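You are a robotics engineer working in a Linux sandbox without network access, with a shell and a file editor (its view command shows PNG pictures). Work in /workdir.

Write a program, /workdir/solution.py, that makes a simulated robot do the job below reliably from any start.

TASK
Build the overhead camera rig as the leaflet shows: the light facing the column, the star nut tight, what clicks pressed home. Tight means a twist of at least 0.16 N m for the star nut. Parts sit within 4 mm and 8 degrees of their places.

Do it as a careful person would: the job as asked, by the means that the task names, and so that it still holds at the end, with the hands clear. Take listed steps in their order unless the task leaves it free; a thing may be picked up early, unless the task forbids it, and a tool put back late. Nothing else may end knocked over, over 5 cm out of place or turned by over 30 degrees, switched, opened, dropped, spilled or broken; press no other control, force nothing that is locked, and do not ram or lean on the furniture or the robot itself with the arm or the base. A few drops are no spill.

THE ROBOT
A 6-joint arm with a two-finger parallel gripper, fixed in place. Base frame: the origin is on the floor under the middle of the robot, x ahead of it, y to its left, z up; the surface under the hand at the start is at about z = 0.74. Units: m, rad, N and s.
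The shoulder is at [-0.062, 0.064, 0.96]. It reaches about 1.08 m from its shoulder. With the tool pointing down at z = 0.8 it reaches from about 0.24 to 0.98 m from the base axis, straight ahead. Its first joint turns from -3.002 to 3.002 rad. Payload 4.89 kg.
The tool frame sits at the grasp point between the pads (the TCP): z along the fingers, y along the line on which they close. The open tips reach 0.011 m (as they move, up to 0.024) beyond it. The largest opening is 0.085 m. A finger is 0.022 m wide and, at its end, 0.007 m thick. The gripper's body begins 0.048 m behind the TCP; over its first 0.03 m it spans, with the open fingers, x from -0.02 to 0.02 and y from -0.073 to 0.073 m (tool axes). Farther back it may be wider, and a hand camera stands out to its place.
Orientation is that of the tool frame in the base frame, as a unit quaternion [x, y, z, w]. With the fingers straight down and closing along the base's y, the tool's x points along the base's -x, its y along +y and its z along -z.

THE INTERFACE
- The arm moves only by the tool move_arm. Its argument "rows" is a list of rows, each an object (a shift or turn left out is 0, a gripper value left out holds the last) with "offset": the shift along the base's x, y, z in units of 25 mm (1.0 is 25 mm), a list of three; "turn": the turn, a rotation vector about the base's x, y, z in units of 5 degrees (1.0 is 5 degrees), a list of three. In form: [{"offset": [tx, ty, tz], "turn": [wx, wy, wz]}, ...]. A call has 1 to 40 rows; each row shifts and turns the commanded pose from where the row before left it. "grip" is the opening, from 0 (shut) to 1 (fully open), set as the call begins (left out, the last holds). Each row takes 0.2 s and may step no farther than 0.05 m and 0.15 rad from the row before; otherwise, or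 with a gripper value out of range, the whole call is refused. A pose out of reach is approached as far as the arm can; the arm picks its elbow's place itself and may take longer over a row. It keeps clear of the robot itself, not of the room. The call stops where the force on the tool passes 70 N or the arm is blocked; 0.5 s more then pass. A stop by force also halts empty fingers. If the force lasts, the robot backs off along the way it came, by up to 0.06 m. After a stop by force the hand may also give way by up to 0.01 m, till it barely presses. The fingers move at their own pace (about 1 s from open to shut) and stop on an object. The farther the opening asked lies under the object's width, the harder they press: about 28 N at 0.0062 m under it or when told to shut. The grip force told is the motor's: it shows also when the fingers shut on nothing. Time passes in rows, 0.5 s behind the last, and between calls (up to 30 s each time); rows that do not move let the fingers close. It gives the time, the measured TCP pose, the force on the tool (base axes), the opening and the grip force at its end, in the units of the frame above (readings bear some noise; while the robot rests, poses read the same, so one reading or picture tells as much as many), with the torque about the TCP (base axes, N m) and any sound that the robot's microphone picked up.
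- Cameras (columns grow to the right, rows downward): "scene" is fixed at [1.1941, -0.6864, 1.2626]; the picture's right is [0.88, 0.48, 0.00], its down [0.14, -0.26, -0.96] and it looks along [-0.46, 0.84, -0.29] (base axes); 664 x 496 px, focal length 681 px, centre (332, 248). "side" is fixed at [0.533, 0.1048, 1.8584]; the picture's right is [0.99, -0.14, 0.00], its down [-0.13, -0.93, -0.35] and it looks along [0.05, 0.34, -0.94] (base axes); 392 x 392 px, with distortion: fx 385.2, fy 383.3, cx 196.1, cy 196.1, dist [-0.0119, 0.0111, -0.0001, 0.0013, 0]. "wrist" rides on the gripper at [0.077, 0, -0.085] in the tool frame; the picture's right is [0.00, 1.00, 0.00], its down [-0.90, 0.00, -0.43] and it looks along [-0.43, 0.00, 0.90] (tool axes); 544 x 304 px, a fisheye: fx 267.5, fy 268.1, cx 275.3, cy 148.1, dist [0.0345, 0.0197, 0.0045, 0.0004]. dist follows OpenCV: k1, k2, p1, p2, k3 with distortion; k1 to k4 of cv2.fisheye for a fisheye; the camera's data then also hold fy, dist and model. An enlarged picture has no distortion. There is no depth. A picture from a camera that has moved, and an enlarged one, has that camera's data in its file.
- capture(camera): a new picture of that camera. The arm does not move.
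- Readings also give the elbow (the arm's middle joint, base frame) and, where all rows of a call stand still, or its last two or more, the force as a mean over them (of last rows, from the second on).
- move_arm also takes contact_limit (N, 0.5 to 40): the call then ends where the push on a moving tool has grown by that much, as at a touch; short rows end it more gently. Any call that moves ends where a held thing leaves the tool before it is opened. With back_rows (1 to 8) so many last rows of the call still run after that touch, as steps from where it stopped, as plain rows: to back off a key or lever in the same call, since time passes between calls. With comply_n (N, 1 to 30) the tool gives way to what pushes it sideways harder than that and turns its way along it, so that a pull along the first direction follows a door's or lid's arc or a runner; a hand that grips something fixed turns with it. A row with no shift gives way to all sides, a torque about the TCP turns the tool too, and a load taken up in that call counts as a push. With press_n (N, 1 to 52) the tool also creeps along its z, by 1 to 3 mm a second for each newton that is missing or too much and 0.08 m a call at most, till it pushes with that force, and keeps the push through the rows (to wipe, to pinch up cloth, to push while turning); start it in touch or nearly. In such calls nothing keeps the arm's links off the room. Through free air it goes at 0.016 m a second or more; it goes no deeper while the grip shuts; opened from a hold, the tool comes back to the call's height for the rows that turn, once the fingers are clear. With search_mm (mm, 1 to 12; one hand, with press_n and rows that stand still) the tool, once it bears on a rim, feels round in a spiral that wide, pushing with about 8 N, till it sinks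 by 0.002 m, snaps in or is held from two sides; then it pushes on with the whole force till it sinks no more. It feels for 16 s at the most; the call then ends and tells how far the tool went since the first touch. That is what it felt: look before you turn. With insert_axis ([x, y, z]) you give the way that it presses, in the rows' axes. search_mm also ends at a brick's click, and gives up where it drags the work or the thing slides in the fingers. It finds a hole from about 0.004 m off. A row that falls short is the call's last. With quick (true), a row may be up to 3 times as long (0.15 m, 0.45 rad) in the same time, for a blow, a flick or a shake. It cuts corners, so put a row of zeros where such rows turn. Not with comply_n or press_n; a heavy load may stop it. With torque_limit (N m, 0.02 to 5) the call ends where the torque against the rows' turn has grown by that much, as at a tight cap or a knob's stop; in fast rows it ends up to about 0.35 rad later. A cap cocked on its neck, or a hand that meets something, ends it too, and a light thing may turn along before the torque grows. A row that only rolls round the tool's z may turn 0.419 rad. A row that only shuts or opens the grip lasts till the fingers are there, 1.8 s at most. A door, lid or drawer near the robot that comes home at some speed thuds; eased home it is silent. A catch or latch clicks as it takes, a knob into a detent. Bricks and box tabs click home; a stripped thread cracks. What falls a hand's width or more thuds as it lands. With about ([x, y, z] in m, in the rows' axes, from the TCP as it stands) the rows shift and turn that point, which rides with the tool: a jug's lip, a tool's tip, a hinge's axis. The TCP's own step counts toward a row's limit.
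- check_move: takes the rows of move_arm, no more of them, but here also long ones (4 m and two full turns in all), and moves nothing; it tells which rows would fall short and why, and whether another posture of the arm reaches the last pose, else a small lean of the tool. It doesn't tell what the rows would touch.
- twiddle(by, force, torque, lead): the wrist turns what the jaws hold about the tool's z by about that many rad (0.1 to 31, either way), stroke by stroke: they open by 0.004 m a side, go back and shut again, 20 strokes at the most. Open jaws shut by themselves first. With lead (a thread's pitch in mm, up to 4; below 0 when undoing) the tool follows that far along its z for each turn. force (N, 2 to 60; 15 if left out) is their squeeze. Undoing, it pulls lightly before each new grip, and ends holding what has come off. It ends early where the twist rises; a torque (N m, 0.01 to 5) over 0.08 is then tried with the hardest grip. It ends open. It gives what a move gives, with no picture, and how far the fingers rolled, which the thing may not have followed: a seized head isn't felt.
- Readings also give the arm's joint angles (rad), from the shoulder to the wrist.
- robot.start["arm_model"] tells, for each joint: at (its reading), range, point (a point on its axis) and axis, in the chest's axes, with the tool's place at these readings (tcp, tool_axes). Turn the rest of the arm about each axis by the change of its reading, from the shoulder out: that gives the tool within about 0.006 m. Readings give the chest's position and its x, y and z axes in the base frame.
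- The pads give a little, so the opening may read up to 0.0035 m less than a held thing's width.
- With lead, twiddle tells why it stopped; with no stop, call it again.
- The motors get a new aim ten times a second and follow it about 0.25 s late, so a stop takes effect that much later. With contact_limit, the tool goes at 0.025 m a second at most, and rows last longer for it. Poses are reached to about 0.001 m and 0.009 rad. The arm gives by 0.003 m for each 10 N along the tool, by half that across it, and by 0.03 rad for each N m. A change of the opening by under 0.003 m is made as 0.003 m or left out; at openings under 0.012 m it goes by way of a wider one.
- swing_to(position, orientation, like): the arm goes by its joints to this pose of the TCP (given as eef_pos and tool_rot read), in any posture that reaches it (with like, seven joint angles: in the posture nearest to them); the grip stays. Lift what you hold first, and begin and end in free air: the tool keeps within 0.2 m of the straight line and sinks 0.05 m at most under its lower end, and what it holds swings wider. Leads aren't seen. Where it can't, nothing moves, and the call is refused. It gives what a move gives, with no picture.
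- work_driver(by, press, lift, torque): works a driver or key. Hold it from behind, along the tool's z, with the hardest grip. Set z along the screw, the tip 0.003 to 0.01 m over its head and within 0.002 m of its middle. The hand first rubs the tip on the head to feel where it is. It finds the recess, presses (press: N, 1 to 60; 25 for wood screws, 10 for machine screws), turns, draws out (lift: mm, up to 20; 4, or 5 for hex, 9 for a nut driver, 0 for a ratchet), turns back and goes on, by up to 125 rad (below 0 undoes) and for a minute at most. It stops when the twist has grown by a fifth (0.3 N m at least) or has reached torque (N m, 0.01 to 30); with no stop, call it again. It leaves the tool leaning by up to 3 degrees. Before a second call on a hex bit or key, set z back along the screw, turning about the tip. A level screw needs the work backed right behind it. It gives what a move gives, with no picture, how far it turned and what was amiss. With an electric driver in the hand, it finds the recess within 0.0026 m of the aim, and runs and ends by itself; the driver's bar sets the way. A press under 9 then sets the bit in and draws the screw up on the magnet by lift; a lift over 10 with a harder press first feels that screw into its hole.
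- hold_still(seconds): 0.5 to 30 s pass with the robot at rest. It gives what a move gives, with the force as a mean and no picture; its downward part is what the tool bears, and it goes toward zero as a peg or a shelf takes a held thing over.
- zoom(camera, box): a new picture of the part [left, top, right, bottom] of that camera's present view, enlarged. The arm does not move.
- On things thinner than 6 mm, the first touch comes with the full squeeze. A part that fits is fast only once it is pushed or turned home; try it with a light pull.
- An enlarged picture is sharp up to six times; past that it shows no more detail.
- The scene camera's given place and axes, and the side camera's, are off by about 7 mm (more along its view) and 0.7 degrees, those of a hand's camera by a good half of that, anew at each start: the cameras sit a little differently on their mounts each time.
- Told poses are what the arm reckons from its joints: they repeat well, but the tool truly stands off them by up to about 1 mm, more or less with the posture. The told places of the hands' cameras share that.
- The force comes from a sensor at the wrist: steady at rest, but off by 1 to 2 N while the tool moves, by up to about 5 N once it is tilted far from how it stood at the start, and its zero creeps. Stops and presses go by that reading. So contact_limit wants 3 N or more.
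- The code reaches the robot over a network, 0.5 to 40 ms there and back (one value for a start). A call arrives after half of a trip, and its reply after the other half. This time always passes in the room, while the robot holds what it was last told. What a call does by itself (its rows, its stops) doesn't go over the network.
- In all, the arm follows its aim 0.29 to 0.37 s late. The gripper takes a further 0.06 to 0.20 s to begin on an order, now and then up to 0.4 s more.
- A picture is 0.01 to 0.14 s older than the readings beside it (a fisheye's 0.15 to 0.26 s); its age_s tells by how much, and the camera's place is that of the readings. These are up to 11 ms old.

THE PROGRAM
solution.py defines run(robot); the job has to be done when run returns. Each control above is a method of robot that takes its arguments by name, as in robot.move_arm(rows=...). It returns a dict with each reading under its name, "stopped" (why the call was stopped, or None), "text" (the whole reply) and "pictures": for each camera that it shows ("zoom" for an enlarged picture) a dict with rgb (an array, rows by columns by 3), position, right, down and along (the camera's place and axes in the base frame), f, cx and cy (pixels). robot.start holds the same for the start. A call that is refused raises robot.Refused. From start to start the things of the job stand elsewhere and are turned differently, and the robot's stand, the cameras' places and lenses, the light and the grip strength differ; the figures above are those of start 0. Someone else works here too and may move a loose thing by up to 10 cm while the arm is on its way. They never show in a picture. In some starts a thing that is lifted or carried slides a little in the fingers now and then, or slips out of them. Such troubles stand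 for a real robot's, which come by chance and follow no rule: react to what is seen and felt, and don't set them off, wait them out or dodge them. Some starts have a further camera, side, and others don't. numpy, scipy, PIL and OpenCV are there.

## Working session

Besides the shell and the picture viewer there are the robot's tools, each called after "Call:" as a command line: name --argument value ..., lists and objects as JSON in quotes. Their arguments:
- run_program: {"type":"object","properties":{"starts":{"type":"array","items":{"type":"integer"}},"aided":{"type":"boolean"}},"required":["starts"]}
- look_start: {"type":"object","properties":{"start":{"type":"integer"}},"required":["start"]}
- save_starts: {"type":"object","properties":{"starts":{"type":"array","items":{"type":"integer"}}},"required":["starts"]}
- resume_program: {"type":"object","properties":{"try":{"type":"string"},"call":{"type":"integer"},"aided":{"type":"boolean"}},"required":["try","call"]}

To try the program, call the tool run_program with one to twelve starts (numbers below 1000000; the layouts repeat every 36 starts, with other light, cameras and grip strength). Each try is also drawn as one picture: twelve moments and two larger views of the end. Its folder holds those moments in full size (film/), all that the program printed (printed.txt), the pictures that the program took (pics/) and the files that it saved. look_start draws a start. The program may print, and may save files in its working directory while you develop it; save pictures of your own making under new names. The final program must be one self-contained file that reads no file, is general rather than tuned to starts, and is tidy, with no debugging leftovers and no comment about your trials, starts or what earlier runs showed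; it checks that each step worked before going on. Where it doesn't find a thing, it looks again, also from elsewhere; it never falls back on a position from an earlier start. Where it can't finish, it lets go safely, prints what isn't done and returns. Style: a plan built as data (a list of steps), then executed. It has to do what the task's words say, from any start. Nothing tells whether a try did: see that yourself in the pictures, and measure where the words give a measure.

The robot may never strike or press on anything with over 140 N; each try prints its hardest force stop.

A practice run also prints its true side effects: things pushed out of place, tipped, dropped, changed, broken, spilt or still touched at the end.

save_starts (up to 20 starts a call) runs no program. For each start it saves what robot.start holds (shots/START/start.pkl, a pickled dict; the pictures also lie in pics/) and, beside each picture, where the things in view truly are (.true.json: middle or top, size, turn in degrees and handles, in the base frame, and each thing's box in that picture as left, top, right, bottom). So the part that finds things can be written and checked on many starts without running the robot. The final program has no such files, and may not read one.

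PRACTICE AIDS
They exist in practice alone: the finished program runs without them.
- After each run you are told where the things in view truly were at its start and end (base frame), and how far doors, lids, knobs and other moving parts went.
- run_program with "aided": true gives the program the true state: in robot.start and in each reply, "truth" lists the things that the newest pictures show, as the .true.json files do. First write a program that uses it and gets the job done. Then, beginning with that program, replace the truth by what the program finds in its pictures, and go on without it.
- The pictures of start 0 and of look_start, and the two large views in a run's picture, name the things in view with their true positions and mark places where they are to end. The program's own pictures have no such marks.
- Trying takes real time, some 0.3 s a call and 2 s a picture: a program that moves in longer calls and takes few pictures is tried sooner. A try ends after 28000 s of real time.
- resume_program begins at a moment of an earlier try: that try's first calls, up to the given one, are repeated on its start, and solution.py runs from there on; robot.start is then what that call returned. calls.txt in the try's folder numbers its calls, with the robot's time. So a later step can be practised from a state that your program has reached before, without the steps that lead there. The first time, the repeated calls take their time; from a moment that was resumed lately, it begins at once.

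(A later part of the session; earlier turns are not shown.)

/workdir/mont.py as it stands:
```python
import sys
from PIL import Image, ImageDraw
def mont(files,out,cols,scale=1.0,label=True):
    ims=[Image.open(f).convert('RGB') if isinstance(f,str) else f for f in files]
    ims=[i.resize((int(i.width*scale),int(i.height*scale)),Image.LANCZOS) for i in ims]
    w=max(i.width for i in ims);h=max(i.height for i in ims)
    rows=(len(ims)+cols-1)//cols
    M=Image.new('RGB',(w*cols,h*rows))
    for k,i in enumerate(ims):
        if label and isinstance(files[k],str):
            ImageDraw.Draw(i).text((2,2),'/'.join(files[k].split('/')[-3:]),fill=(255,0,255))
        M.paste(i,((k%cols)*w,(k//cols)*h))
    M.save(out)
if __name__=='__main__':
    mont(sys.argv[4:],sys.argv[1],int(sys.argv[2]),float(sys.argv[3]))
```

View /tmp/m.png

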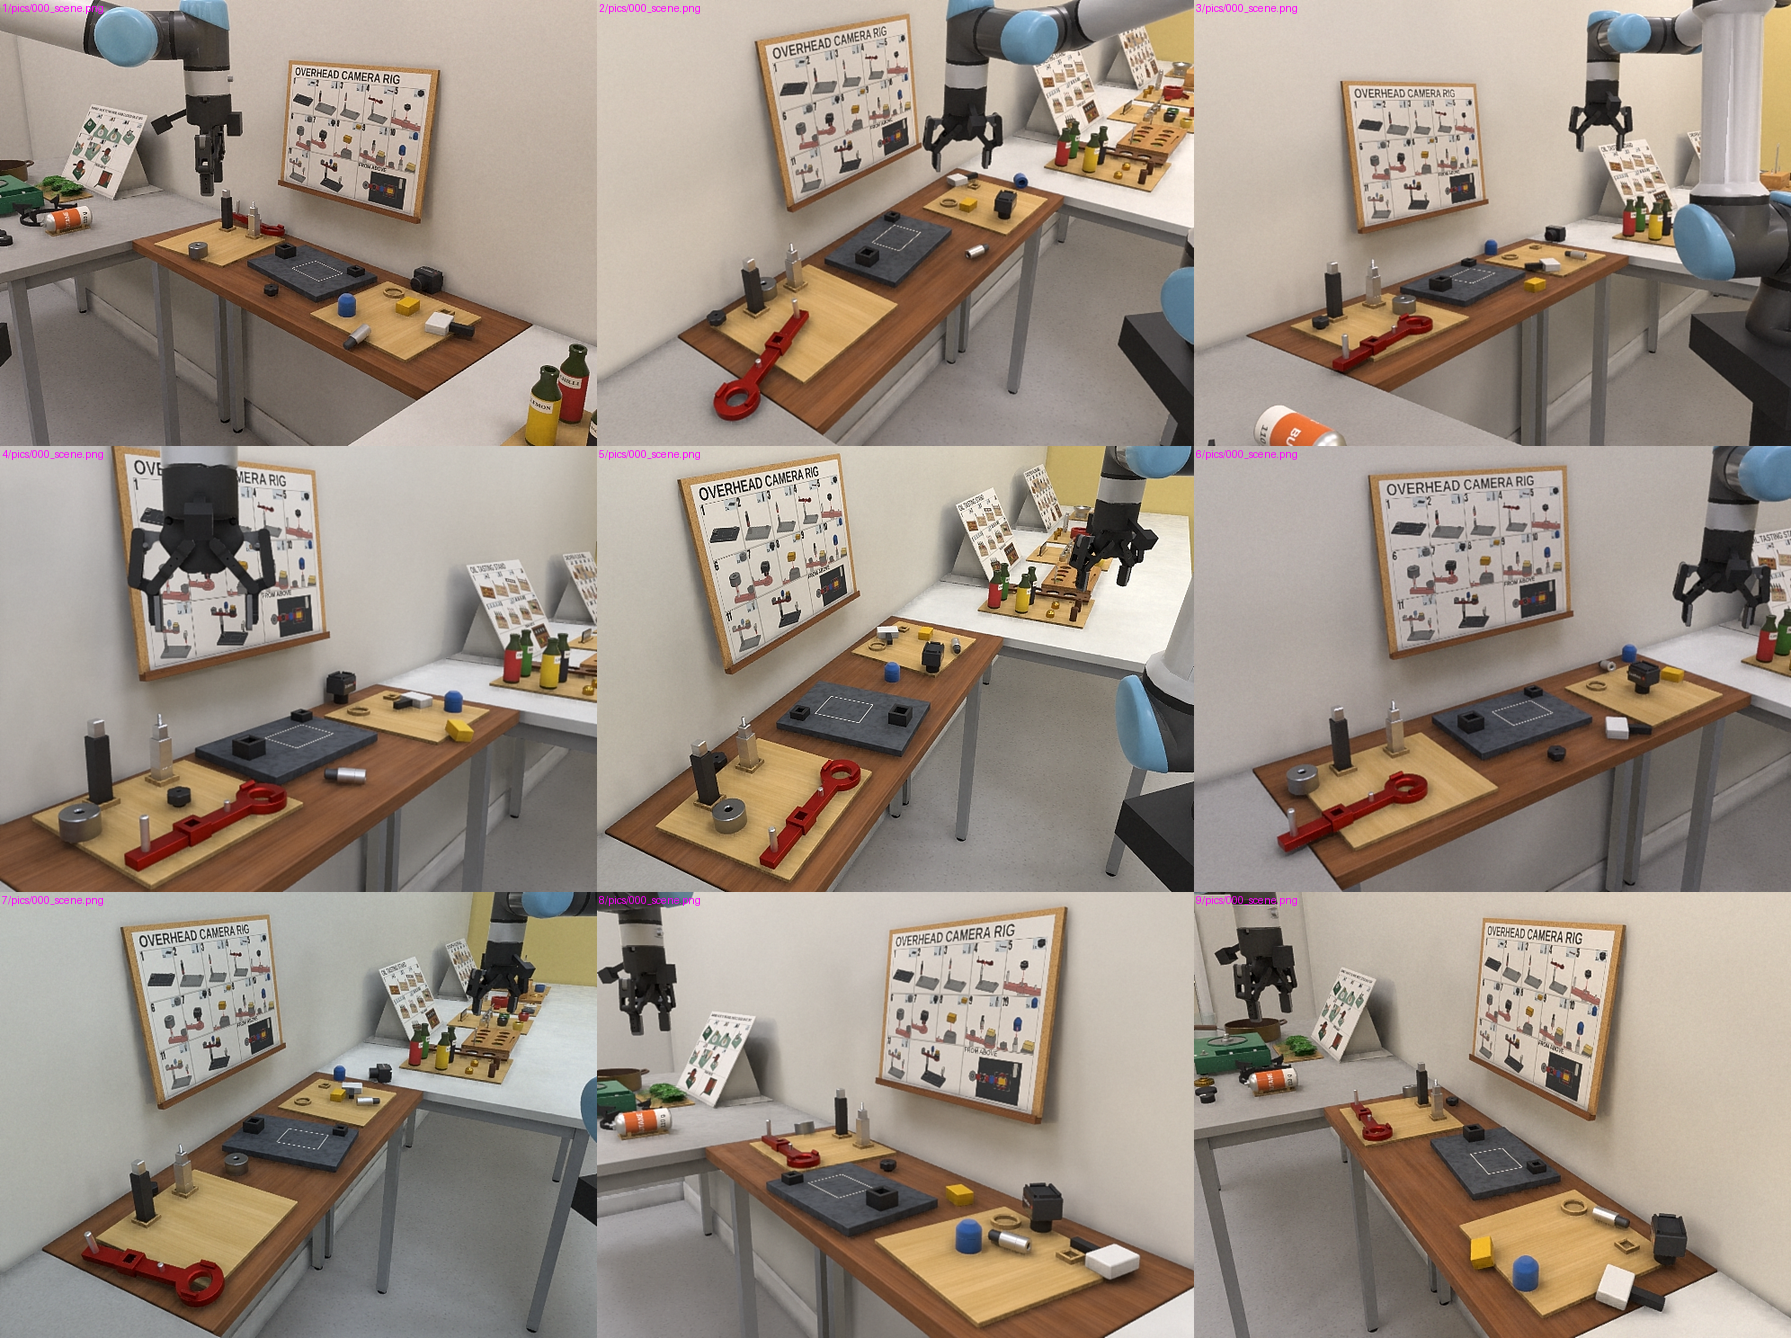

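```bash
cd /workdir; cat > tl.py <<'E'
import json,glob,collections
T={}
for s in range(20):
    d={}
    for f in glob.glob(f'shots/{s}/pics/*.true.json'):
        for t in json.load(open(f))['things']: d[t['name']]=t
    T[s]=d
names=['slate stand','column board','black column','silver column','red boom','star nut','counterweight','small camera','battery pack','microphone','foam windscreen','video light']
for n in names:
    print(n)
    for s in T:
        t=T[s].get(n)
        if t: print('  ',s,t['centre'],t['size'],t['yaw'],t['tilt'],t['foot_top_z'], {k:v for k,v in t.items() if k not in('name','centre','size','yaw','tilt','foot_top_z','box')} or '')
print(collections.Counter(n for s in T for n in T[s]))
E
python3 tl.py
cat > solution.py <<'E'
import numpy as np
def run(robot):
    for y in (30,90,150):
      for x in (195,270,345):
        r=robot.zoom(camera='scene',box=[x,y,x+110,y+82])
E
```

```text
slate stand
   0 [0.654, 0.507, 0.762] [0.26, 0.18, 0.044] -53.0 0 [0.74, 0.784] 
   1 [0.686, 0.507, 0.762] [0.26, 0.18, 0.044] -50.0 0 [0.74, 0.784] 
   2 [0.536, 0.476, 0.762] [0.26, 0.18, 0.044] -40.0 0 [0.74, 0.784] 
   3 [0.571, 0.489, 0.762] [0.26, 0.18, 0.044] -41.0 0 [0.74, 0.784] 
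   4 [0.635, 0.394, 0.762] [0.26, 0.18, 0.044] -48.0 0 [0.74, 0.784] 
   5 [0.583, 0.422, 0.762] [0.26, 0.18, 0.044] 51.0 0 [0.74, 0.784] 
   6 [0.598, 0.542, 0.762] [0.26, 0.18, 0.044] -48.0 0 [0.74, 0.784] 
   7 [0.534, 0.553, 0.762] [0.26, 0.18, 0.044] -127.0 0 [0.74, 0.784] 
   8 [0.431, 0.426, 0.762] [0.26, 0.18, 0.044] 140.0 0 [0.74, 0.784] 
   9 [0.677, 0.489, 0.762] [0.26, 0.18, 0.044] -51.0 0 [0.74, 0.784] 
   10 [0.591, 0.403, 0.762] [0.26, 0.18, 0.044] -41.0 0 [0.74, 0.784] 
   11 [0.598, 0.477, 0.762] [0.26, 0.18, 0.044] -53.0 0 [0.74, 0.784] 
   12 [0.351, -0.512, 0.762] [0.26, 0.18, 0.044] -130.0 0 [0.74, 0.784] 
   13 [0.607, 0.371, 0.762] [0.26, 0.18, 0.044] 126.0 0 [0.74, 0.784] 
   14 [0.593, 0.491, 0.762] [0.26, 0.18, 0.044] -47.0 0 [0.74, 0.784] 
   15 [0.59, 0.499, 0.762] [0.26, 0.18, 0.044] -39.0 0 [0.74, 0.784] 
   16 [0.545, 0.444, 0.762] [0.26, 0.18, 0.044] -45.0 0 [0.74, 0.784] 
   17 [0.319, -0.482, 0.762] [0.26, 0.18, 0.044] 99.0 0 [0.74, 0.784] 
   18 [0.566, 0.517, 0.762] [0.26, 0.18, 0.044] 25.0 0 [0.74, 0.784] 
   19 [0.586, 0.418, 0.762] [0.26, 0.18, 0.044] -42.0 0 [0.74, 0.784] 
column board
   0 [0.404, 0.674, 0.748] [0.25, 0.24, 0.016] -45.0 0 [0.74, 0.756] 
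   2 [0.317, 0.666, 0.748] [0.25, 0.24, 0.016] -45.0 0 [0.74, 0.756] 
   4 [0.417, 0.573, 0.748] [0.25, 0.24, 0.016] -46.0 0 [0.74, 0.756] 
   8 [0.295, 0.7, 0.748] [0.25, 0.24, 0.016] -46.0 0 [0.74, 0.756] 
   9 [0.396, 0.659, 0.748] [0.25, 0.24, 0.016] -47.0 0 [0.74, 0.756] 
   12 [0.533, -0.262, 0.748] [0.25, 0.24, 0.016] -135.0 0 [0.74, 0.756] 
   14 [0.41, 0.75, 0.748] [0.25, 0.24, 0.016] -49.0 0 [0.74, 0.756] 
   15 [0.361, 0.691, 0.748] [0.25, 0.24, 0.016] -44.0 0 [0.74, 0.756] 
   16 [0.296, 0.655, 0.748] [0.25, 0.24, 0.016] -45.0 0 [0.74, 0.756] 
   18 [0.368, 0.709, 0.748] [0.25, 0.24, 0.016] -45.0 0 [0.74, 0.756] 
   19 [0.336, 0.601, 0.748] [0.25, 0.24, 0.016] -45.0 0 [0.74, 0.756] 
black column
   0 [0.425, 0.766, 0.806] [0.022, 0.022, 0.116] -45.0 0 [0.748, 0.864] 
   1 [0.449, 0.799, 0.806] [0.022, 0.022, 0.116] -35.0 0 [0.748, 0.864] 
   2 [0.339, 0.758, 0.806] [0.022, 0.022, 0.116] -45.0 0 [0.748, 0.864] 
   3 [0.372, 0.769, 0.806] [0.022, 0.022, 0.116] -47.0 0 [0.748, 0.864] 
   4 [0.441, 0.664, 0.806] [0.022, 0.022, 0.116] -46.0 0 [0.748, 0.864] 
   5 [0.412, 0.706, 0.806] [0.022, 0.022, 0.116] -43.0 0 [0.748, 0.864] 
   6 [0.375, 0.803, 0.806] [0.022, 0.022, 0.116] -45.0 0 [0.748, 0.864] 
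   7 [0.319, 0.872, 0.806] [0.022, 0.022, 0.116] -45.0 0 [0.748, 0.864] 
   8 [0.318, 0.791, 0.806] [0.022, 0.022, 0.116] -46.0 0 [0.748, 0.864] 
   9 [0.421, 0.75, 0.806] [0.022, 0.022, 0.116] -47.0 0 [0.748, 0.864] 
   10 [0.354, 0.695, 0.806] [0.022, 0.022, 0.116] -45.0 0 [0.748, 0.864] 
   11 [0.372, 0.771, 0.806] [0.022, 0.022, 0.116] -45.0 0 [0.748, 0.864] 
   12 [0.624, -0.283, 0.806] [0.022, 0.022, 0.116] -135.0 0 [0.748, 0.864] 
   13 [0.427, 0.689, 0.806] [0.022, 0.022, 0.116] -44.0 0 [0.748, 0.864] 
   14 [0.437, 0.84, 0.806] [0.022, 0.022, 0.116] -49.0 0 [0.748, 0.864] 
   15 [0.381, 0.783, 0.806] [0.022, 0.022, 0.116] -44.0 0 [0.748, 0.864] 
   16 [0.317, 0.747, 0.806] [0.022, 0.022, 0.116] -45.0 0 [0.748, 0.864] 
   17 [0.627, -0.276, 0.806] [0.022, 0.022, 0.116] -137.0 0 [0.748, 0.864] 
   18 [0.39, 0.801, 0.806] [0.022, 0.022, 0.116] -45.0 0 [0.748, 0.864] 
   19 [0.357, 0.693, 0.806] [0.022, 0.022, 0.116] -45.0 0 [0.748, 0.864] 
silver column
   0 [0.496, 0.695, 0.798] [0.022, 0.022, 0.1] -45.0 0 [0.748, 0.848] 
   1 [0.53, 0.741, 0.798] [0.022, 0.022, 0.1] -35.0 0 [0.748, 0.848] 
   2 [0.409, 0.687, 0.798] [0.022, 0.022, 0.1] -45.0 0 [0.748, 0.848] 
   3 [0.44, 0.696, 0.798] [0.022, 0.022, 0.1] -47.0 0 [0.748, 0.848] 
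   4 [0.51, 0.592, 0.798] [0.022, 0.022, 0.1] -46.0 0 [0.748, 0.848] 
   5 [0.486, 0.638, 0.798] [0.022, 0.022, 0.1] -43.0 0 [0.748, 0.848] 
   6 [0.445, 0.732, 0.798] [0.022, 0.022, 0.1] -45.0 0 [0.748, 0.848] 
   7 [0.39, 0.801, 0.798] [0.022, 0.022, 0.1] -45.0 0 [0.748, 0.848] 
   8 [0.387, 0.719, 0.798] [0.022, 0.022, 0.1] -46.0 0 [0.748, 0.848] 
   9 [0.489, 0.676, 0.798] [0.022, 0.022, 0.1] -47.0 0 [0.748, 0.848] 
   10 [0.425, 0.625, 0.798] [0.022, 0.022, 0.1] -45.0 0 [0.748, 0.848] 
   11 [0.443, 0.7, 0.798] [0.022, 0.022, 0.1] -45.0 0 [0.748, 0.848] 
   12 [0.554, -0.354, 0.798] [0.022, 0.022, 0.1] -135.0 0 [0.748, 0.848] 
   13 [0.498, 0.619, 0.798] [0.022, 0.022, 0.1] -44.0 0 [0.748, 0.848] 
   14 [0.503, 0.765, 0.798] [0.022, 0.022, 0.1] -49.0 0 [0.748, 0.848] 
   15 [0.453, 0.714, 0.798] [0.022, 0.022, 0.1] -44.0 0 [0.748, 0.848] 
   16 [0.387, 0.677, 0.798] [0.022, 0.022, 0.1] -45.0 0 [0.748, 0.848] 
   17 [0.554, -0.344, 0.798] [0.022, 0.022, 0.1] -137.0 0 [0.748, 0.848] 
   18 [0.46, 0.73, 0.798] [0.022, 0.022, 0.1] -45.0 0 [0.748, 0.848] 
   19 [0.428, 0.622, 0.798] [0.022, 0.022, 0.1] -45.0 0 [0.748, 0.848] 
red boom
   0 [0.347, 0.618, 0.775] [0.239, 0.066, 0.054] -45.0 0 [0.748, 0.802] 
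   1 [0.523, 0.852, 0.771] [0.239, 0.066, 0.054] -50.0 9 [0.737, 0.805] 
   2 [0.197, 0.728, 0.775] [0.239, 0.066, 0.054] 151.0 4 [0.74, 0.81] 
   3 [0.231, 0.67, 0.775] [0.239, 0.066, 0.054] -39.0 0 [0.748, 0.802] 
   4 [0.359, 0.518, 0.775] [0.239, 0.066, 0.054] -46.0 0 [0.748, 0.802] 
   5 [0.34, 0.555, 0.775] [0.239, 0.066, 0.054] -43.0 0 [0.748, 0.802] 
   6 [0.256, 0.735, 0.775] [0.239, 0.066, 0.054] -40.0 0 [0.748, 0.802] 
   7 [0.184, 0.871, 0.772] [0.239, 0.066, 0.054] -128.0 11 [0.736, 0.807] 
   8 [0.236, 0.645, 0.775] [0.239, 0.066, 0.054] -46.0 0 [0.748, 0.802] 
   9 [0.337, 0.605, 0.775] [0.239, 0.066, 0.054] -47.0 0 [0.748, 0.802] 
   10 [0.32, 0.524, 0.775] [0.239, 0.066, 0.054] -47.0 0 [0.748, 0.802] 
   11 [0.269, 0.605, 0.775] [0.239, 0.066, 0.054] -33.0 0 [0.748, 0.802] 
   12 [0.476, -0.205, 0.775] [0.239, 0.066, 0.054] -135.0 0 [0.748, 0.802] 
   13 [0.323, 0.544, 0.775] [0.239, 0.066, 0.054] -55.0 0 [0.748, 0.802] 
   14 [0.323, 0.875, 0.772] [0.239, 0.066, 0.054] 31.0 8 [0.737, 0.806] 
   15 [0.268, 0.695, 0.775] [0.239, 0.066, 0.054] -67.0 0 [0.748, 0.802] 
   16 [0.239, 0.599, 0.775] [0.239, 0.066, 0.054] -45.0 0 [0.748, 0.802] 
   17 [0.484, -0.176, 0.775] [0.239, 0.066, 0.054] -116.0 0 [0.748, 0.802] 
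   18 [0.272, 0.656, 0.775] [0.239, 0.066, 0.054] -42.0 0 [0.748, 0.802] 
   19 [0.201, 0.638, 0.775] [0.239, 0.066, 0.054] -79.0 0 [0.748, 0.802] 
star nut
   0 [0.395, 0.73, 0.758] [0.033, 0.033, 0.02] 91.0 0 [0.748, 0.768] 
   1 [0.605, 0.391, 0.75] [0.033, 0.033, 0.02] -150.0 0 [0.74, 0.76] 
   2 [0.314, 0.825, 0.758] [0.033, 0.033, 0.02] -30.0 0 [0.748, 0.768] 
   3 [0.327, 0.791, 0.758] [0.033, 0.033, 0.02] 71.0 0 [0.748, 0.768] 
   4 [0.427, 0.563, 0.758] [0.033, 0.033, 0.02] -177.0 0 [0.748, 0.768] 
   5 [0.514, 0.691, 0.75] [0.033, 0.033, 0.02] 15.0 0 [0.74, 0.76] 
   6 [0.472, 0.451, 0.75] [0.033, 0.033, 0.02] 109.0 0 [0.74, 0.76] 
   7 [0.414, 0.865, 0.75] [0.033, 0.033, 0.02] 123.0 0 [0.74, 0.76] 
   8 [0.47, 0.587, 0.75] [0.033, 0.033, 0.02] 85.0 0 [0.74, 0.76] 
   9 [0.486, 0.791, 0.75] [0.033, 0.033, 0.02] -44.0 0 [0.74, 0.76] 
   10 [0.371, 0.765, 0.75] [0.033, 0.033, 0.02] 67.0 0 [0.74, 0.76] 
   11 [0.397, 0.471, 0.75] [0.033, 0.033, 0.02] 163.0 0 [0.74, 0.76] 
   12 [0.633, -0.394, 0.75] [0.033, 0.033, 0.02] 59.0 0 [0.74, 0.76] 
   13 [0.489, 0.719, 0.75] [0.033, 0.033, 0.02] -164.0 0 [0.74, 0.76] 
   14 [0.372, 0.63, 0.758] [0.033, 0.033, 0.02] -131.0 0 [0.748, 0.768] 
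   15 [0.468, 0.399, 0.75] [0.033, 0.033, 0.02] 113.0 0 [0.74, 0.76] 
   16 [0.42, 0.72, 0.753] [0.033, 0.033, 0.02] 5.0 42 [0.731, 0.775] 
   17 [0.582, -0.238, 0.758] [0.033, 0.033, 0.02] 146.0 0 [0.748, 0.768] 
   18 [0.367, 0.73, 0.758] [0.033, 0.033, 0.02] -30.0 0 [0.748, 0.768] 
   19 [0.471, 0.333, 0.75] [0.033, 0.033, 0.02] -130.0 0 [0.74, 0.76] 
counterweight
   0 [0.413, 0.858, 0.759] [0.046, 0.046, 0.028] -167.0 13 [0.738, 0.779] 
   1 [0.406, 0.599, 0.762] [0.046, 0.046, 0.028] 92.0 0 [0.748, 0.776] 
   2 [0.389, 0.745, 0.762] [0.046, 0.046, 0.028] 13.0 0 [0.748, 0.776] 
   3 [0.394, 0.634, 0.762] [0.046, 0.046, 0.028] -26.0 0 [0.748, 0.776] 
   4 [0.364, 0.674, 0.762] [0.046, 0.046, 0.028] 142.0 0 [0.748, 0.776] 
   5 [0.355, 0.678, 0.762] [0.046, 0.046, 0.028] -1.0 0 [0.748, 0.776] 
   6 [0.316, 0.846, 0.762] [0.046, 0.046, 0.028] -156.0 0 [0.748, 0.776] 
   7 [0.454, 0.693, 0.754] [0.046, 0.046, 0.028] -169.0 0 [0.74, 0.768] 
   8 [0.217, 0.818, 0.759] [0.046, 0.046, 0.028] -45.0 14 [0.74, 0.778] 
   9 [0.356, 0.823, 0.758] [0.046, 0.046, 0.028] -78.0 11 [0.738, 0.778] 
   10 [0.411, 0.382, 0.754] [0.046, 0.046, 0.028] 56.0 0 [0.74, 0.768] 
   11 [0.277, 0.756, 0.762] [0.046, 0.046, 0.028] -93.0 0 [0.748, 0.776] 
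   12 [0.693, -0.308, 0.754] [0.046, 0.046, 0.028] -3.0 0 [0.74, 0.768] 
   13 [0.44, 0.572, 0.762] [0.046, 0.046, 0.028] 157.0 0 [0.748, 0.776] 
   14 [0.518, 0.67, 0.761] [0.046, 0.046, 0.028] 88.0 19 [0.737, 0.785] 
   15 [0.411, 0.464, 0.754] [0.046, 0.046, 0.028] -154.0 0 [0.74, 0.768] 
   16 [0.365, 0.415, 0.754] [0.046, 0.046, 0.028] 69.0 0 [0.74, 0.768] 
   17 [0.688, -0.323, 0.754] [0.046, 0.046, 0.028] 29.0 0 [0.74, 0.768] 
   18 [0.382, 0.888, 0.759] [0.046, 0.046, 0.028] -159.0 13 [0.738, 0.779] 
   19 [0.398, 0.535, 0.762] [0.046, 0.046, 0.028] 55.0 0 [0.748, 0.776] 
small camera
   0 [0.902, 0.201, 0.779] [0.054, 0.044, 0.063] -141.0 0 [0.748, 0.811] 
   1 [0.938, 0.429, 0.762] [0.054, 0.044, 0.063] -48.0 90 [0.74, 0.784] 
   2 [0.631, 0.178, 0.779] [0.054, 0.044, 0.063] -34.0 0 [0.748, 0.811] 
   3 [0.97, 0.172, 0.762] [0.054, 0.044, 0.063] -135.0 90 [0.74, 0.784] 
   4 [0.905, 0.255, 0.771] [0.054, 0.044, 0.063] 138.0 0 [0.74, 0.803] 
   5 [0.715, 0.199, 0.779] [0.054, 0.044, 0.063] 147.0 0 [0.748, 0.811] 
   6 [0.773, 0.278, 0.779] [0.054, 0.044, 0.063] -137.0 0 [0.748, 0.811] 
   7 [0.857, 0.194, 0.762] [0.054, 0.044, 0.063] -16.0 90 [0.74, 0.784] 
   8 [0.748, 0.338, 0.779] [0.054, 0.044, 0.063] 104.0 0 [0.748, 0.811] 
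   9 [1.015, 0.239, 0.779] [0.054, 0.044, 0.063] 96.0 0 [0.748, 0.811] 
   10 [0.498, 0.284, 0.771] [0.054, 0.044, 0.063] -4.0 0 [0.74, 0.803] 
   11 [0.519, 0.332, 0.771] [0.054, 0.044, 0.063] 23.0 0 [0.74, 0.803] 
   12 [0.122, -0.618, 0.779] [0.054, 0.044, 0.063] 87.0 0 [0.748, 0.811] 
   13 [1.019, 0.117, 0.771] [0.054, 0.044, 0.063] 46.0 0 [0.74, 0.803] 
   14 [0.742, 0.57, 0.771] [0.054, 0.044, 0.063] -11.0 0 [0.74, 0.803] 
   15 [0.658, 0.331, 0.768] [0.054, 0.044, 0.063] 51.0 62 [0.734, 0.802] 
   16 [0.741, 0.269, 0.779] [0.054, 0.044, 0.063] -32.0 0 [0.748, 0.811] 
   17 [0.17, -0.839, 0.771] [0.054, 0.044, 0.063] -61.0 0 [0.74, 0.803] 
   18 [0.896, 0.142, 0.762] [0.054, 0.044, 0.063] 37.0 90 [0.74, 0.784] 
   19 [0.756, 0.037, 0.779] [0.054, 0.044, 0.063] 8.0 0 [0.748, 0.811] 
battery pack
   0 [0.75, 0.294, 0.759] [0.042, 0.03, 0.022] 9.0 0 [0.748, 0.77] 
   1 [0.886, 0.308, 0.759] [0.042, 0.03, 0.022] 51.0 0 [0.748, 0.77] 
   2 [0.691, 0.255, 0.759] [0.042, 0.03, 0.022] -43.0 0 [0.748, 0.77] 
   3 [0.516, 0.334, 0.751] [0.042, 0.03, 0.022] 129.0 0 [0.74, 0.762] 
   4 [0.656, 0.091, 0.756] [0.042, 0.03, 0.022] -173.0 13 [0.74, 0.773] 
   5 [0.897, 0.144, 0.759] [0.042, 0.03, 0.022] 143.0 0 [0.748, 0.77] 
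   6 [0.855, 0.205, 0.759] [0.042, 0.03, 0.022] -120.0 0 [0.748, 0.77] 
   7 [0.735, 0.371, 0.759] [0.042, 0.03, 0.022] -39.0 0 [0.748, 0.77] 
   8 [0.62, 0.449, 0.751] [0.042, 0.03, 0.022] -58.0 0 [0.74, 0.762] 
   9 [0.754, 0.171, 0.757] [0.042, 0.03, 0.022] 107.0 17 [0.74, 0.774] 
   10 [0.879, 0.264, 0.751] [0.042, 0.03, 0.022] 45.0 0 [0.74, 0.762] 
   11 [0.844, 0.132, 0.756] [0.042, 0.03, 0.022] -14.0 12 [0.74, 0.772] 
   12 [0.016, -0.669, 0.759] [0.042, 0.03, 0.022] 26.0 0 [0.748, 0.77] 
   13 [0.876, 0.236, 0.759] [0.042, 0.03, 0.022] -97.0 0 [0.748, 0.77] 
   14 [0.94, 0.369, 0.759] [0.042, 0.03, 0.022] -24.0 0 [0.748, 0.77] 
   15 [0.761, 0.101, 0.759] [0.042, 0.03, 0.022] 24.0 0 [0.748, 0.77] 
   16 [0.491, 0.294, 0.751] [0.042, 0.03, 0.022] 117.0 0 [0.74, 0.762] 
   17 [0.084, -0.648, 0.759] [0.042, 0.03, 0.022] 12.0 0 [0.748, 0.77] 
   18 [0.748, 0.404, 0.759] [0.042, 0.03, 0.022] -175.0 0 [0.748, 0.77] 
   19 [0.658, 0.117, 0.759] [0.042, 0.03, 0.022] -173.0 0 [0.748, 0.77] 
microphone
   0 [0.696, 0.269, 0.754] [0.022, 0.022, 0.06] 138.0 104 [0.736, 0.773] 
   1 [0.777, 0.182, 0.755] [0.022, 0.022, 0.06] -135.0 106 [0.737, 0.774] 
   2 [0.481, 0.29, 0.751] [0.022, 0.022, 0.06] -62.0 90 [0.74, 0.762] 
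   3 [0.735, 0.173, 0.759] [0.022, 0.022, 0.06] 76.0 90 [0.748, 0.77] 
   4 [0.493, 0.328, 0.751] [0.022, 0.022, 0.06] 71.0 90 [0.74, 0.762] 
   5 [0.8, 0.099, 0.759] [0.022, 0.022, 0.06] 174.0 90 [0.748, 0.77] 
   6 [0.911, 0.351, 0.754] [0.022, 0.022, 0.06] 46.0 102 [0.736, 0.771] 
   7 [0.674, 0.309, 0.759] [0.022, 0.022, 0.06] -97.0 90 [0.748, 0.77] 
   8 [0.701, 0.269, 0.759] [0.022, 0.022, 0.06] 68.0 90 [0.748, 0.77] 
   9 [0.932, 0.315, 0.759] [0.022, 0.022, 0.06] -14.0 90 [0.748, 0.77] 
   10 [0.673, 0.154, 0.759] [0.022, 0.022, 0.06] -68.0 90 [0.748, 0.77] 
   11 [0.876, 0.359, 0.751] [0.022, 0.022, 0.06] 145.0 90 [0.74, 0.762] 
   12 [0.139, -0.835, 0.759] [0.022, 0.022, 0.06] 67.0 90 [0.748, 0.77] 
   13 [0.717, 0.172, 0.759] [0.022, 0.022, 0.06] 140.0 90 [0.748, 0.77] 
   14 [0.803, 0.205, 0.759] [0.022, 0.022, 0.06] 6.0 90 [0.748, 0.77] 
   15 [0.526, 0.346, 0.751] [0.022, 0.022, 0.06] 77.0 90 [0.74, 0.762] 
   16 [0.797, 0.308, 0.759] [0.022, 0.022, 0.06] 61.0 90 [0.748, 0.77] 
   17 [0.153, -0.783, 0.759] [0.022, 0.022, 0.06] -3.0 90 [0.745, 0.773] 
   18 [0.922, 0.306, 0.759] [0.022, 0.022, 0.06] 54.0 90 [0.748, 0.77] 
   19 [0.883, 0.139, 0.759] [0.022, 0.022, 0.06] -66.0 90 [0.748, 0.77] 
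foam windscreen
   0 [0.863, 0.117, 0.768] [0.036, 0.036, 0.041] -106.0 0 [0.748, 0.789] 
   1 [0.763, 0.293, 0.768] [0.036, 0.036, 0.041] 59.0 0 [0.748, 0.789] 
   2 [0.824, 0.067, 0.758] [0.036, 0.036, 0.041] -97.0 90 [0.735, 0.781] 
   3 [0.851, 0.384, 0.76] [0.036, 0.036, 0.041] 111.0 0 [0.74, 0.781] 
   4 [0.798, 0.048, 0.768] [0.036, 0.036, 0.041] 19.0 0 [0.748, 0.789] 
   5 [0.719, 0.298, 0.76] [0.036, 0.036, 0.041] 25.0 0 [0.74, 0.781] 
   6 [0.988, 0.292, 0.76] [0.036, 0.036, 0.041] -144.0 0 [0.74, 0.781] 
   7 [0.899, 0.305, 0.76] [0.036, 0.036, 0.041] 107.0 0 [0.74, 0.781] 
   8 [0.647, 0.257, 0.768] [0.036, 0.036, 0.041] -51.0 0 [0.748, 0.789] 
   9 [0.828, 0.13, 0.768] [0.036, 0.036, 0.041] -137.0 0 [0.748, 0.789] 
   10 [0.951, 0.213, 0.76] [0.036, 0.036, 0.041] -20.0 0 [0.74, 0.781] 
   11 [0.785, 0.083, 0.765] [0.036, 0.036, 0.041] 121.0 19 [0.739, 0.791] 
   12 [0.025, -0.81, 0.768] [0.036, 0.036, 0.041] 148.0 0 [0.748, 0.789] 
   13 [0.835, 0.171, 0.768] [0.036, 0.036, 0.041] 16.0 0 [0.748, 0.789] 
   14 [0.826, 0.37, 0.768] [0.036, 0.036, 0.041] 167.0 0 [0.748, 0.789] 
   15 [0.825, 0.385, 0.76] [0.036, 0.036, 0.041] 26.0 0 [0.74, 0.781] 
   16 [0.845, 0.326, 0.76] [0.036, 0.036, 0.041] -129.0 0 [0.74, 0.781] 
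   17 [0.004, -0.688, 0.768] [0.036, 0.036, 0.041] -80.0 0 [0.748, 0.789] 
   18 [0.925, 0.208, 0.76] [0.036, 0.036, 0.041] 39.0 0 [0.74, 0.781] 
   19 [0.738, 0.243, 0.768] [0.036, 0.036, 0.041] -85.0 0 [0.748, 0.789] 
video light
   0 [0.752, 0.136, 0.75] [0.02, 0.056, 0.085] -108.0 90 [0.74, 0.76] 
   1 [0.956, 0.227, 0.758] [0.02, 0.056, 0.085] -29.0 90 [0.748, 0.768] 
   2 [0.861, 0.22, 0.759] [0.02, 0.056, 0.085] 44.0 96 [0.74, 0.777] 
   3 [0.651, 0.287, 0.758] [0.02, 0.056, 0.085] 57.0 90 [0.748, 0.768] 
   4 [0.833, 0.128, 0.758] [0.02, 0.056, 0.085] 125.0 90 [0.748, 0.768] 
   5 [0.916, 0.242, 0.758] [0.02, 0.056, 0.085] 165.0 90 [0.748, 0.768] 
   6 [0.588, 0.319, 0.75] [0.02, 0.056, 0.085] -89.0 90 [0.74, 0.76] 
   7 [0.756, 0.323, 0.758] [0.02, 0.056, 0.085] 161.0 90 [0.748, 0.768] 
   8 [0.815, 0.248, 0.758] [0.02, 0.056, 0.085] 75.0 90 [0.748, 0.768] 
   9 [0.971, 0.144, 0.753] [0.02, 0.056, 0.085] -44.0 82 [0.735, 0.771] 
   10 [0.837, 0.103, 0.76] [0.02, 0.056, 0.085] -45.0 97 [0.74, 0.779] 
   11 [0.59, 0.242, 0.759] [0.02, 0.056, 0.085] 133.0 98 [0.74, 0.778] 
   12 [0.107, -0.772, 0.758] [0.02, 0.056, 0.085] 158.0 90 [0.748, 0.768] 
   13 [0.729, 0.225, 0.758] [0.02, 0.056, 0.085] -151.0 90 [0.748, 0.768] 
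   14 [0.915, 0.229, 0.755] [0.02, 0.056, 0.085] -45.0 96 [0.74, 0.769] 
   15 [0.964, 0.226, 0.753] [0.02, 0.056, 0.085] -28.0 83 [0.735, 0.771] 
   16 [0.854, 0.255, 0.758] [0.02, 0.056, 0.085] 29.0 90 [0.748, 0.768] 
   17 [0.084, -0.859, 0.758] [0.02, 0.056, 0.085] -76.0 90 [0.748, 0.768] 
   18 [0.82, 0.371, 0.79] [0.02, 0.056, 0.085] 27.0 0 [0.748, 0.833] 
   19 [0.919, 0.228, 0.752] [0.02, 0.056, 0.085] 39.0 84 [0.735, 0.769] 
Counter({'slate stand': 20, 'red boom': 20, 'counterweight': 20, 'small camera': 20, 'black column': 20, 'silver column': 20, 'star nut': 20, 'battery pack': 20, 'microphone': 20, 'foam windscreen': 20, 'video light': 20, 'column board': 11, 'leaflet': 9, 'gas cartridge': 7, 'cartridge rest': 6, 'camera board': 4, 'gas knob': 3, 'wooden post': 1, 'dome nut': 1, 'lemon oil bottle': 1, 'chilli oil bottle': 1})
```

Call:
run_program --starts '[6]' --aided true

```text
start 6: the program ran to its end; ended at 0 s after 9 calls; force stops 0; side effects: none; picture: runs/003_start6/film.png
truly, at the start (base frame, m): slate stand middle [0.598, 0.542, 0.762], turned -48.0 degrees; red boom middle [0.256, 0.735, 0.775], turned -40.0 degrees; counterweight middle [0.316, 0.846, 0.762], turned -156.0 degrees; small camera middle [0.773, 0.278, 0.779], turned -137.0 degrees; black column middle [0.375, 0.803, 0.806], turned -45.0 degrees; silver column middle [0.445, 0.732, 0.798], turned -45.0 degrees; star nut middle [0.472, 0.451, 0.75], turned 109.0 degrees; battery pack middle [0.855, 0.205, 0.759], turned -120.0 degrees; microphone middle [0.911, 0.351, 0.754], turned 46.0 degrees; foam windscreen middle [0.988, 0.292, 0.76], turned -144.0 degrees; video light middle [0.588, 0.319, 0.75], turned -89.0 degrees; camera board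 middle [0.781, 0.276, 0.748], turned -44.0 degrees; leaflet middle [0.699, 0.609, 1.05], turned -45.0 degrees
truly, at the end (base frame, m): slate stand middle [0.598, 0.542, 0.762], turned -48.0 degrees; red boom middle [0.256, 0.735, 0.775], turned -40.0 degrees; counterweight middle [0.316, 0.846, 0.762], turned -156.0 degrees; small camera middle [0.773, 0.278, 0.779], turned -137.0 degrees; black column middle [0.375, 0.803, 0.806], turned -45.0 degrees; silver column middle [0.445, 0.732, 0.798], turned -45.0 degrees; star nut middle [0.472, 0.451, 0.75], turned 109.0 degrees; battery pack middle [0.855, 0.205, 0.759], turned -120.0 degrees; microphone middle [0.911, 0.351, 0.754], turned 46.0 degrees; foam windscreen middle [0.988, 0.292, 0.76], turned -144.0 degrees; video light middle [0.588, 0.319, 0.75], turned -89.0 degrees; camera board middle [0.781, 0.276, 0.748], turned -44.0 degrees; leaflet middle [0.699, 0.609, 1.05], turned -45.0 degrees
```

```bash
cd /workdir; python3 mont.py /tmp/m.png 3 1 runs/003_start6/pics/00{1,2,3,4,5,6,7,8,9}_zoom.png
```

```text
(no output)
```

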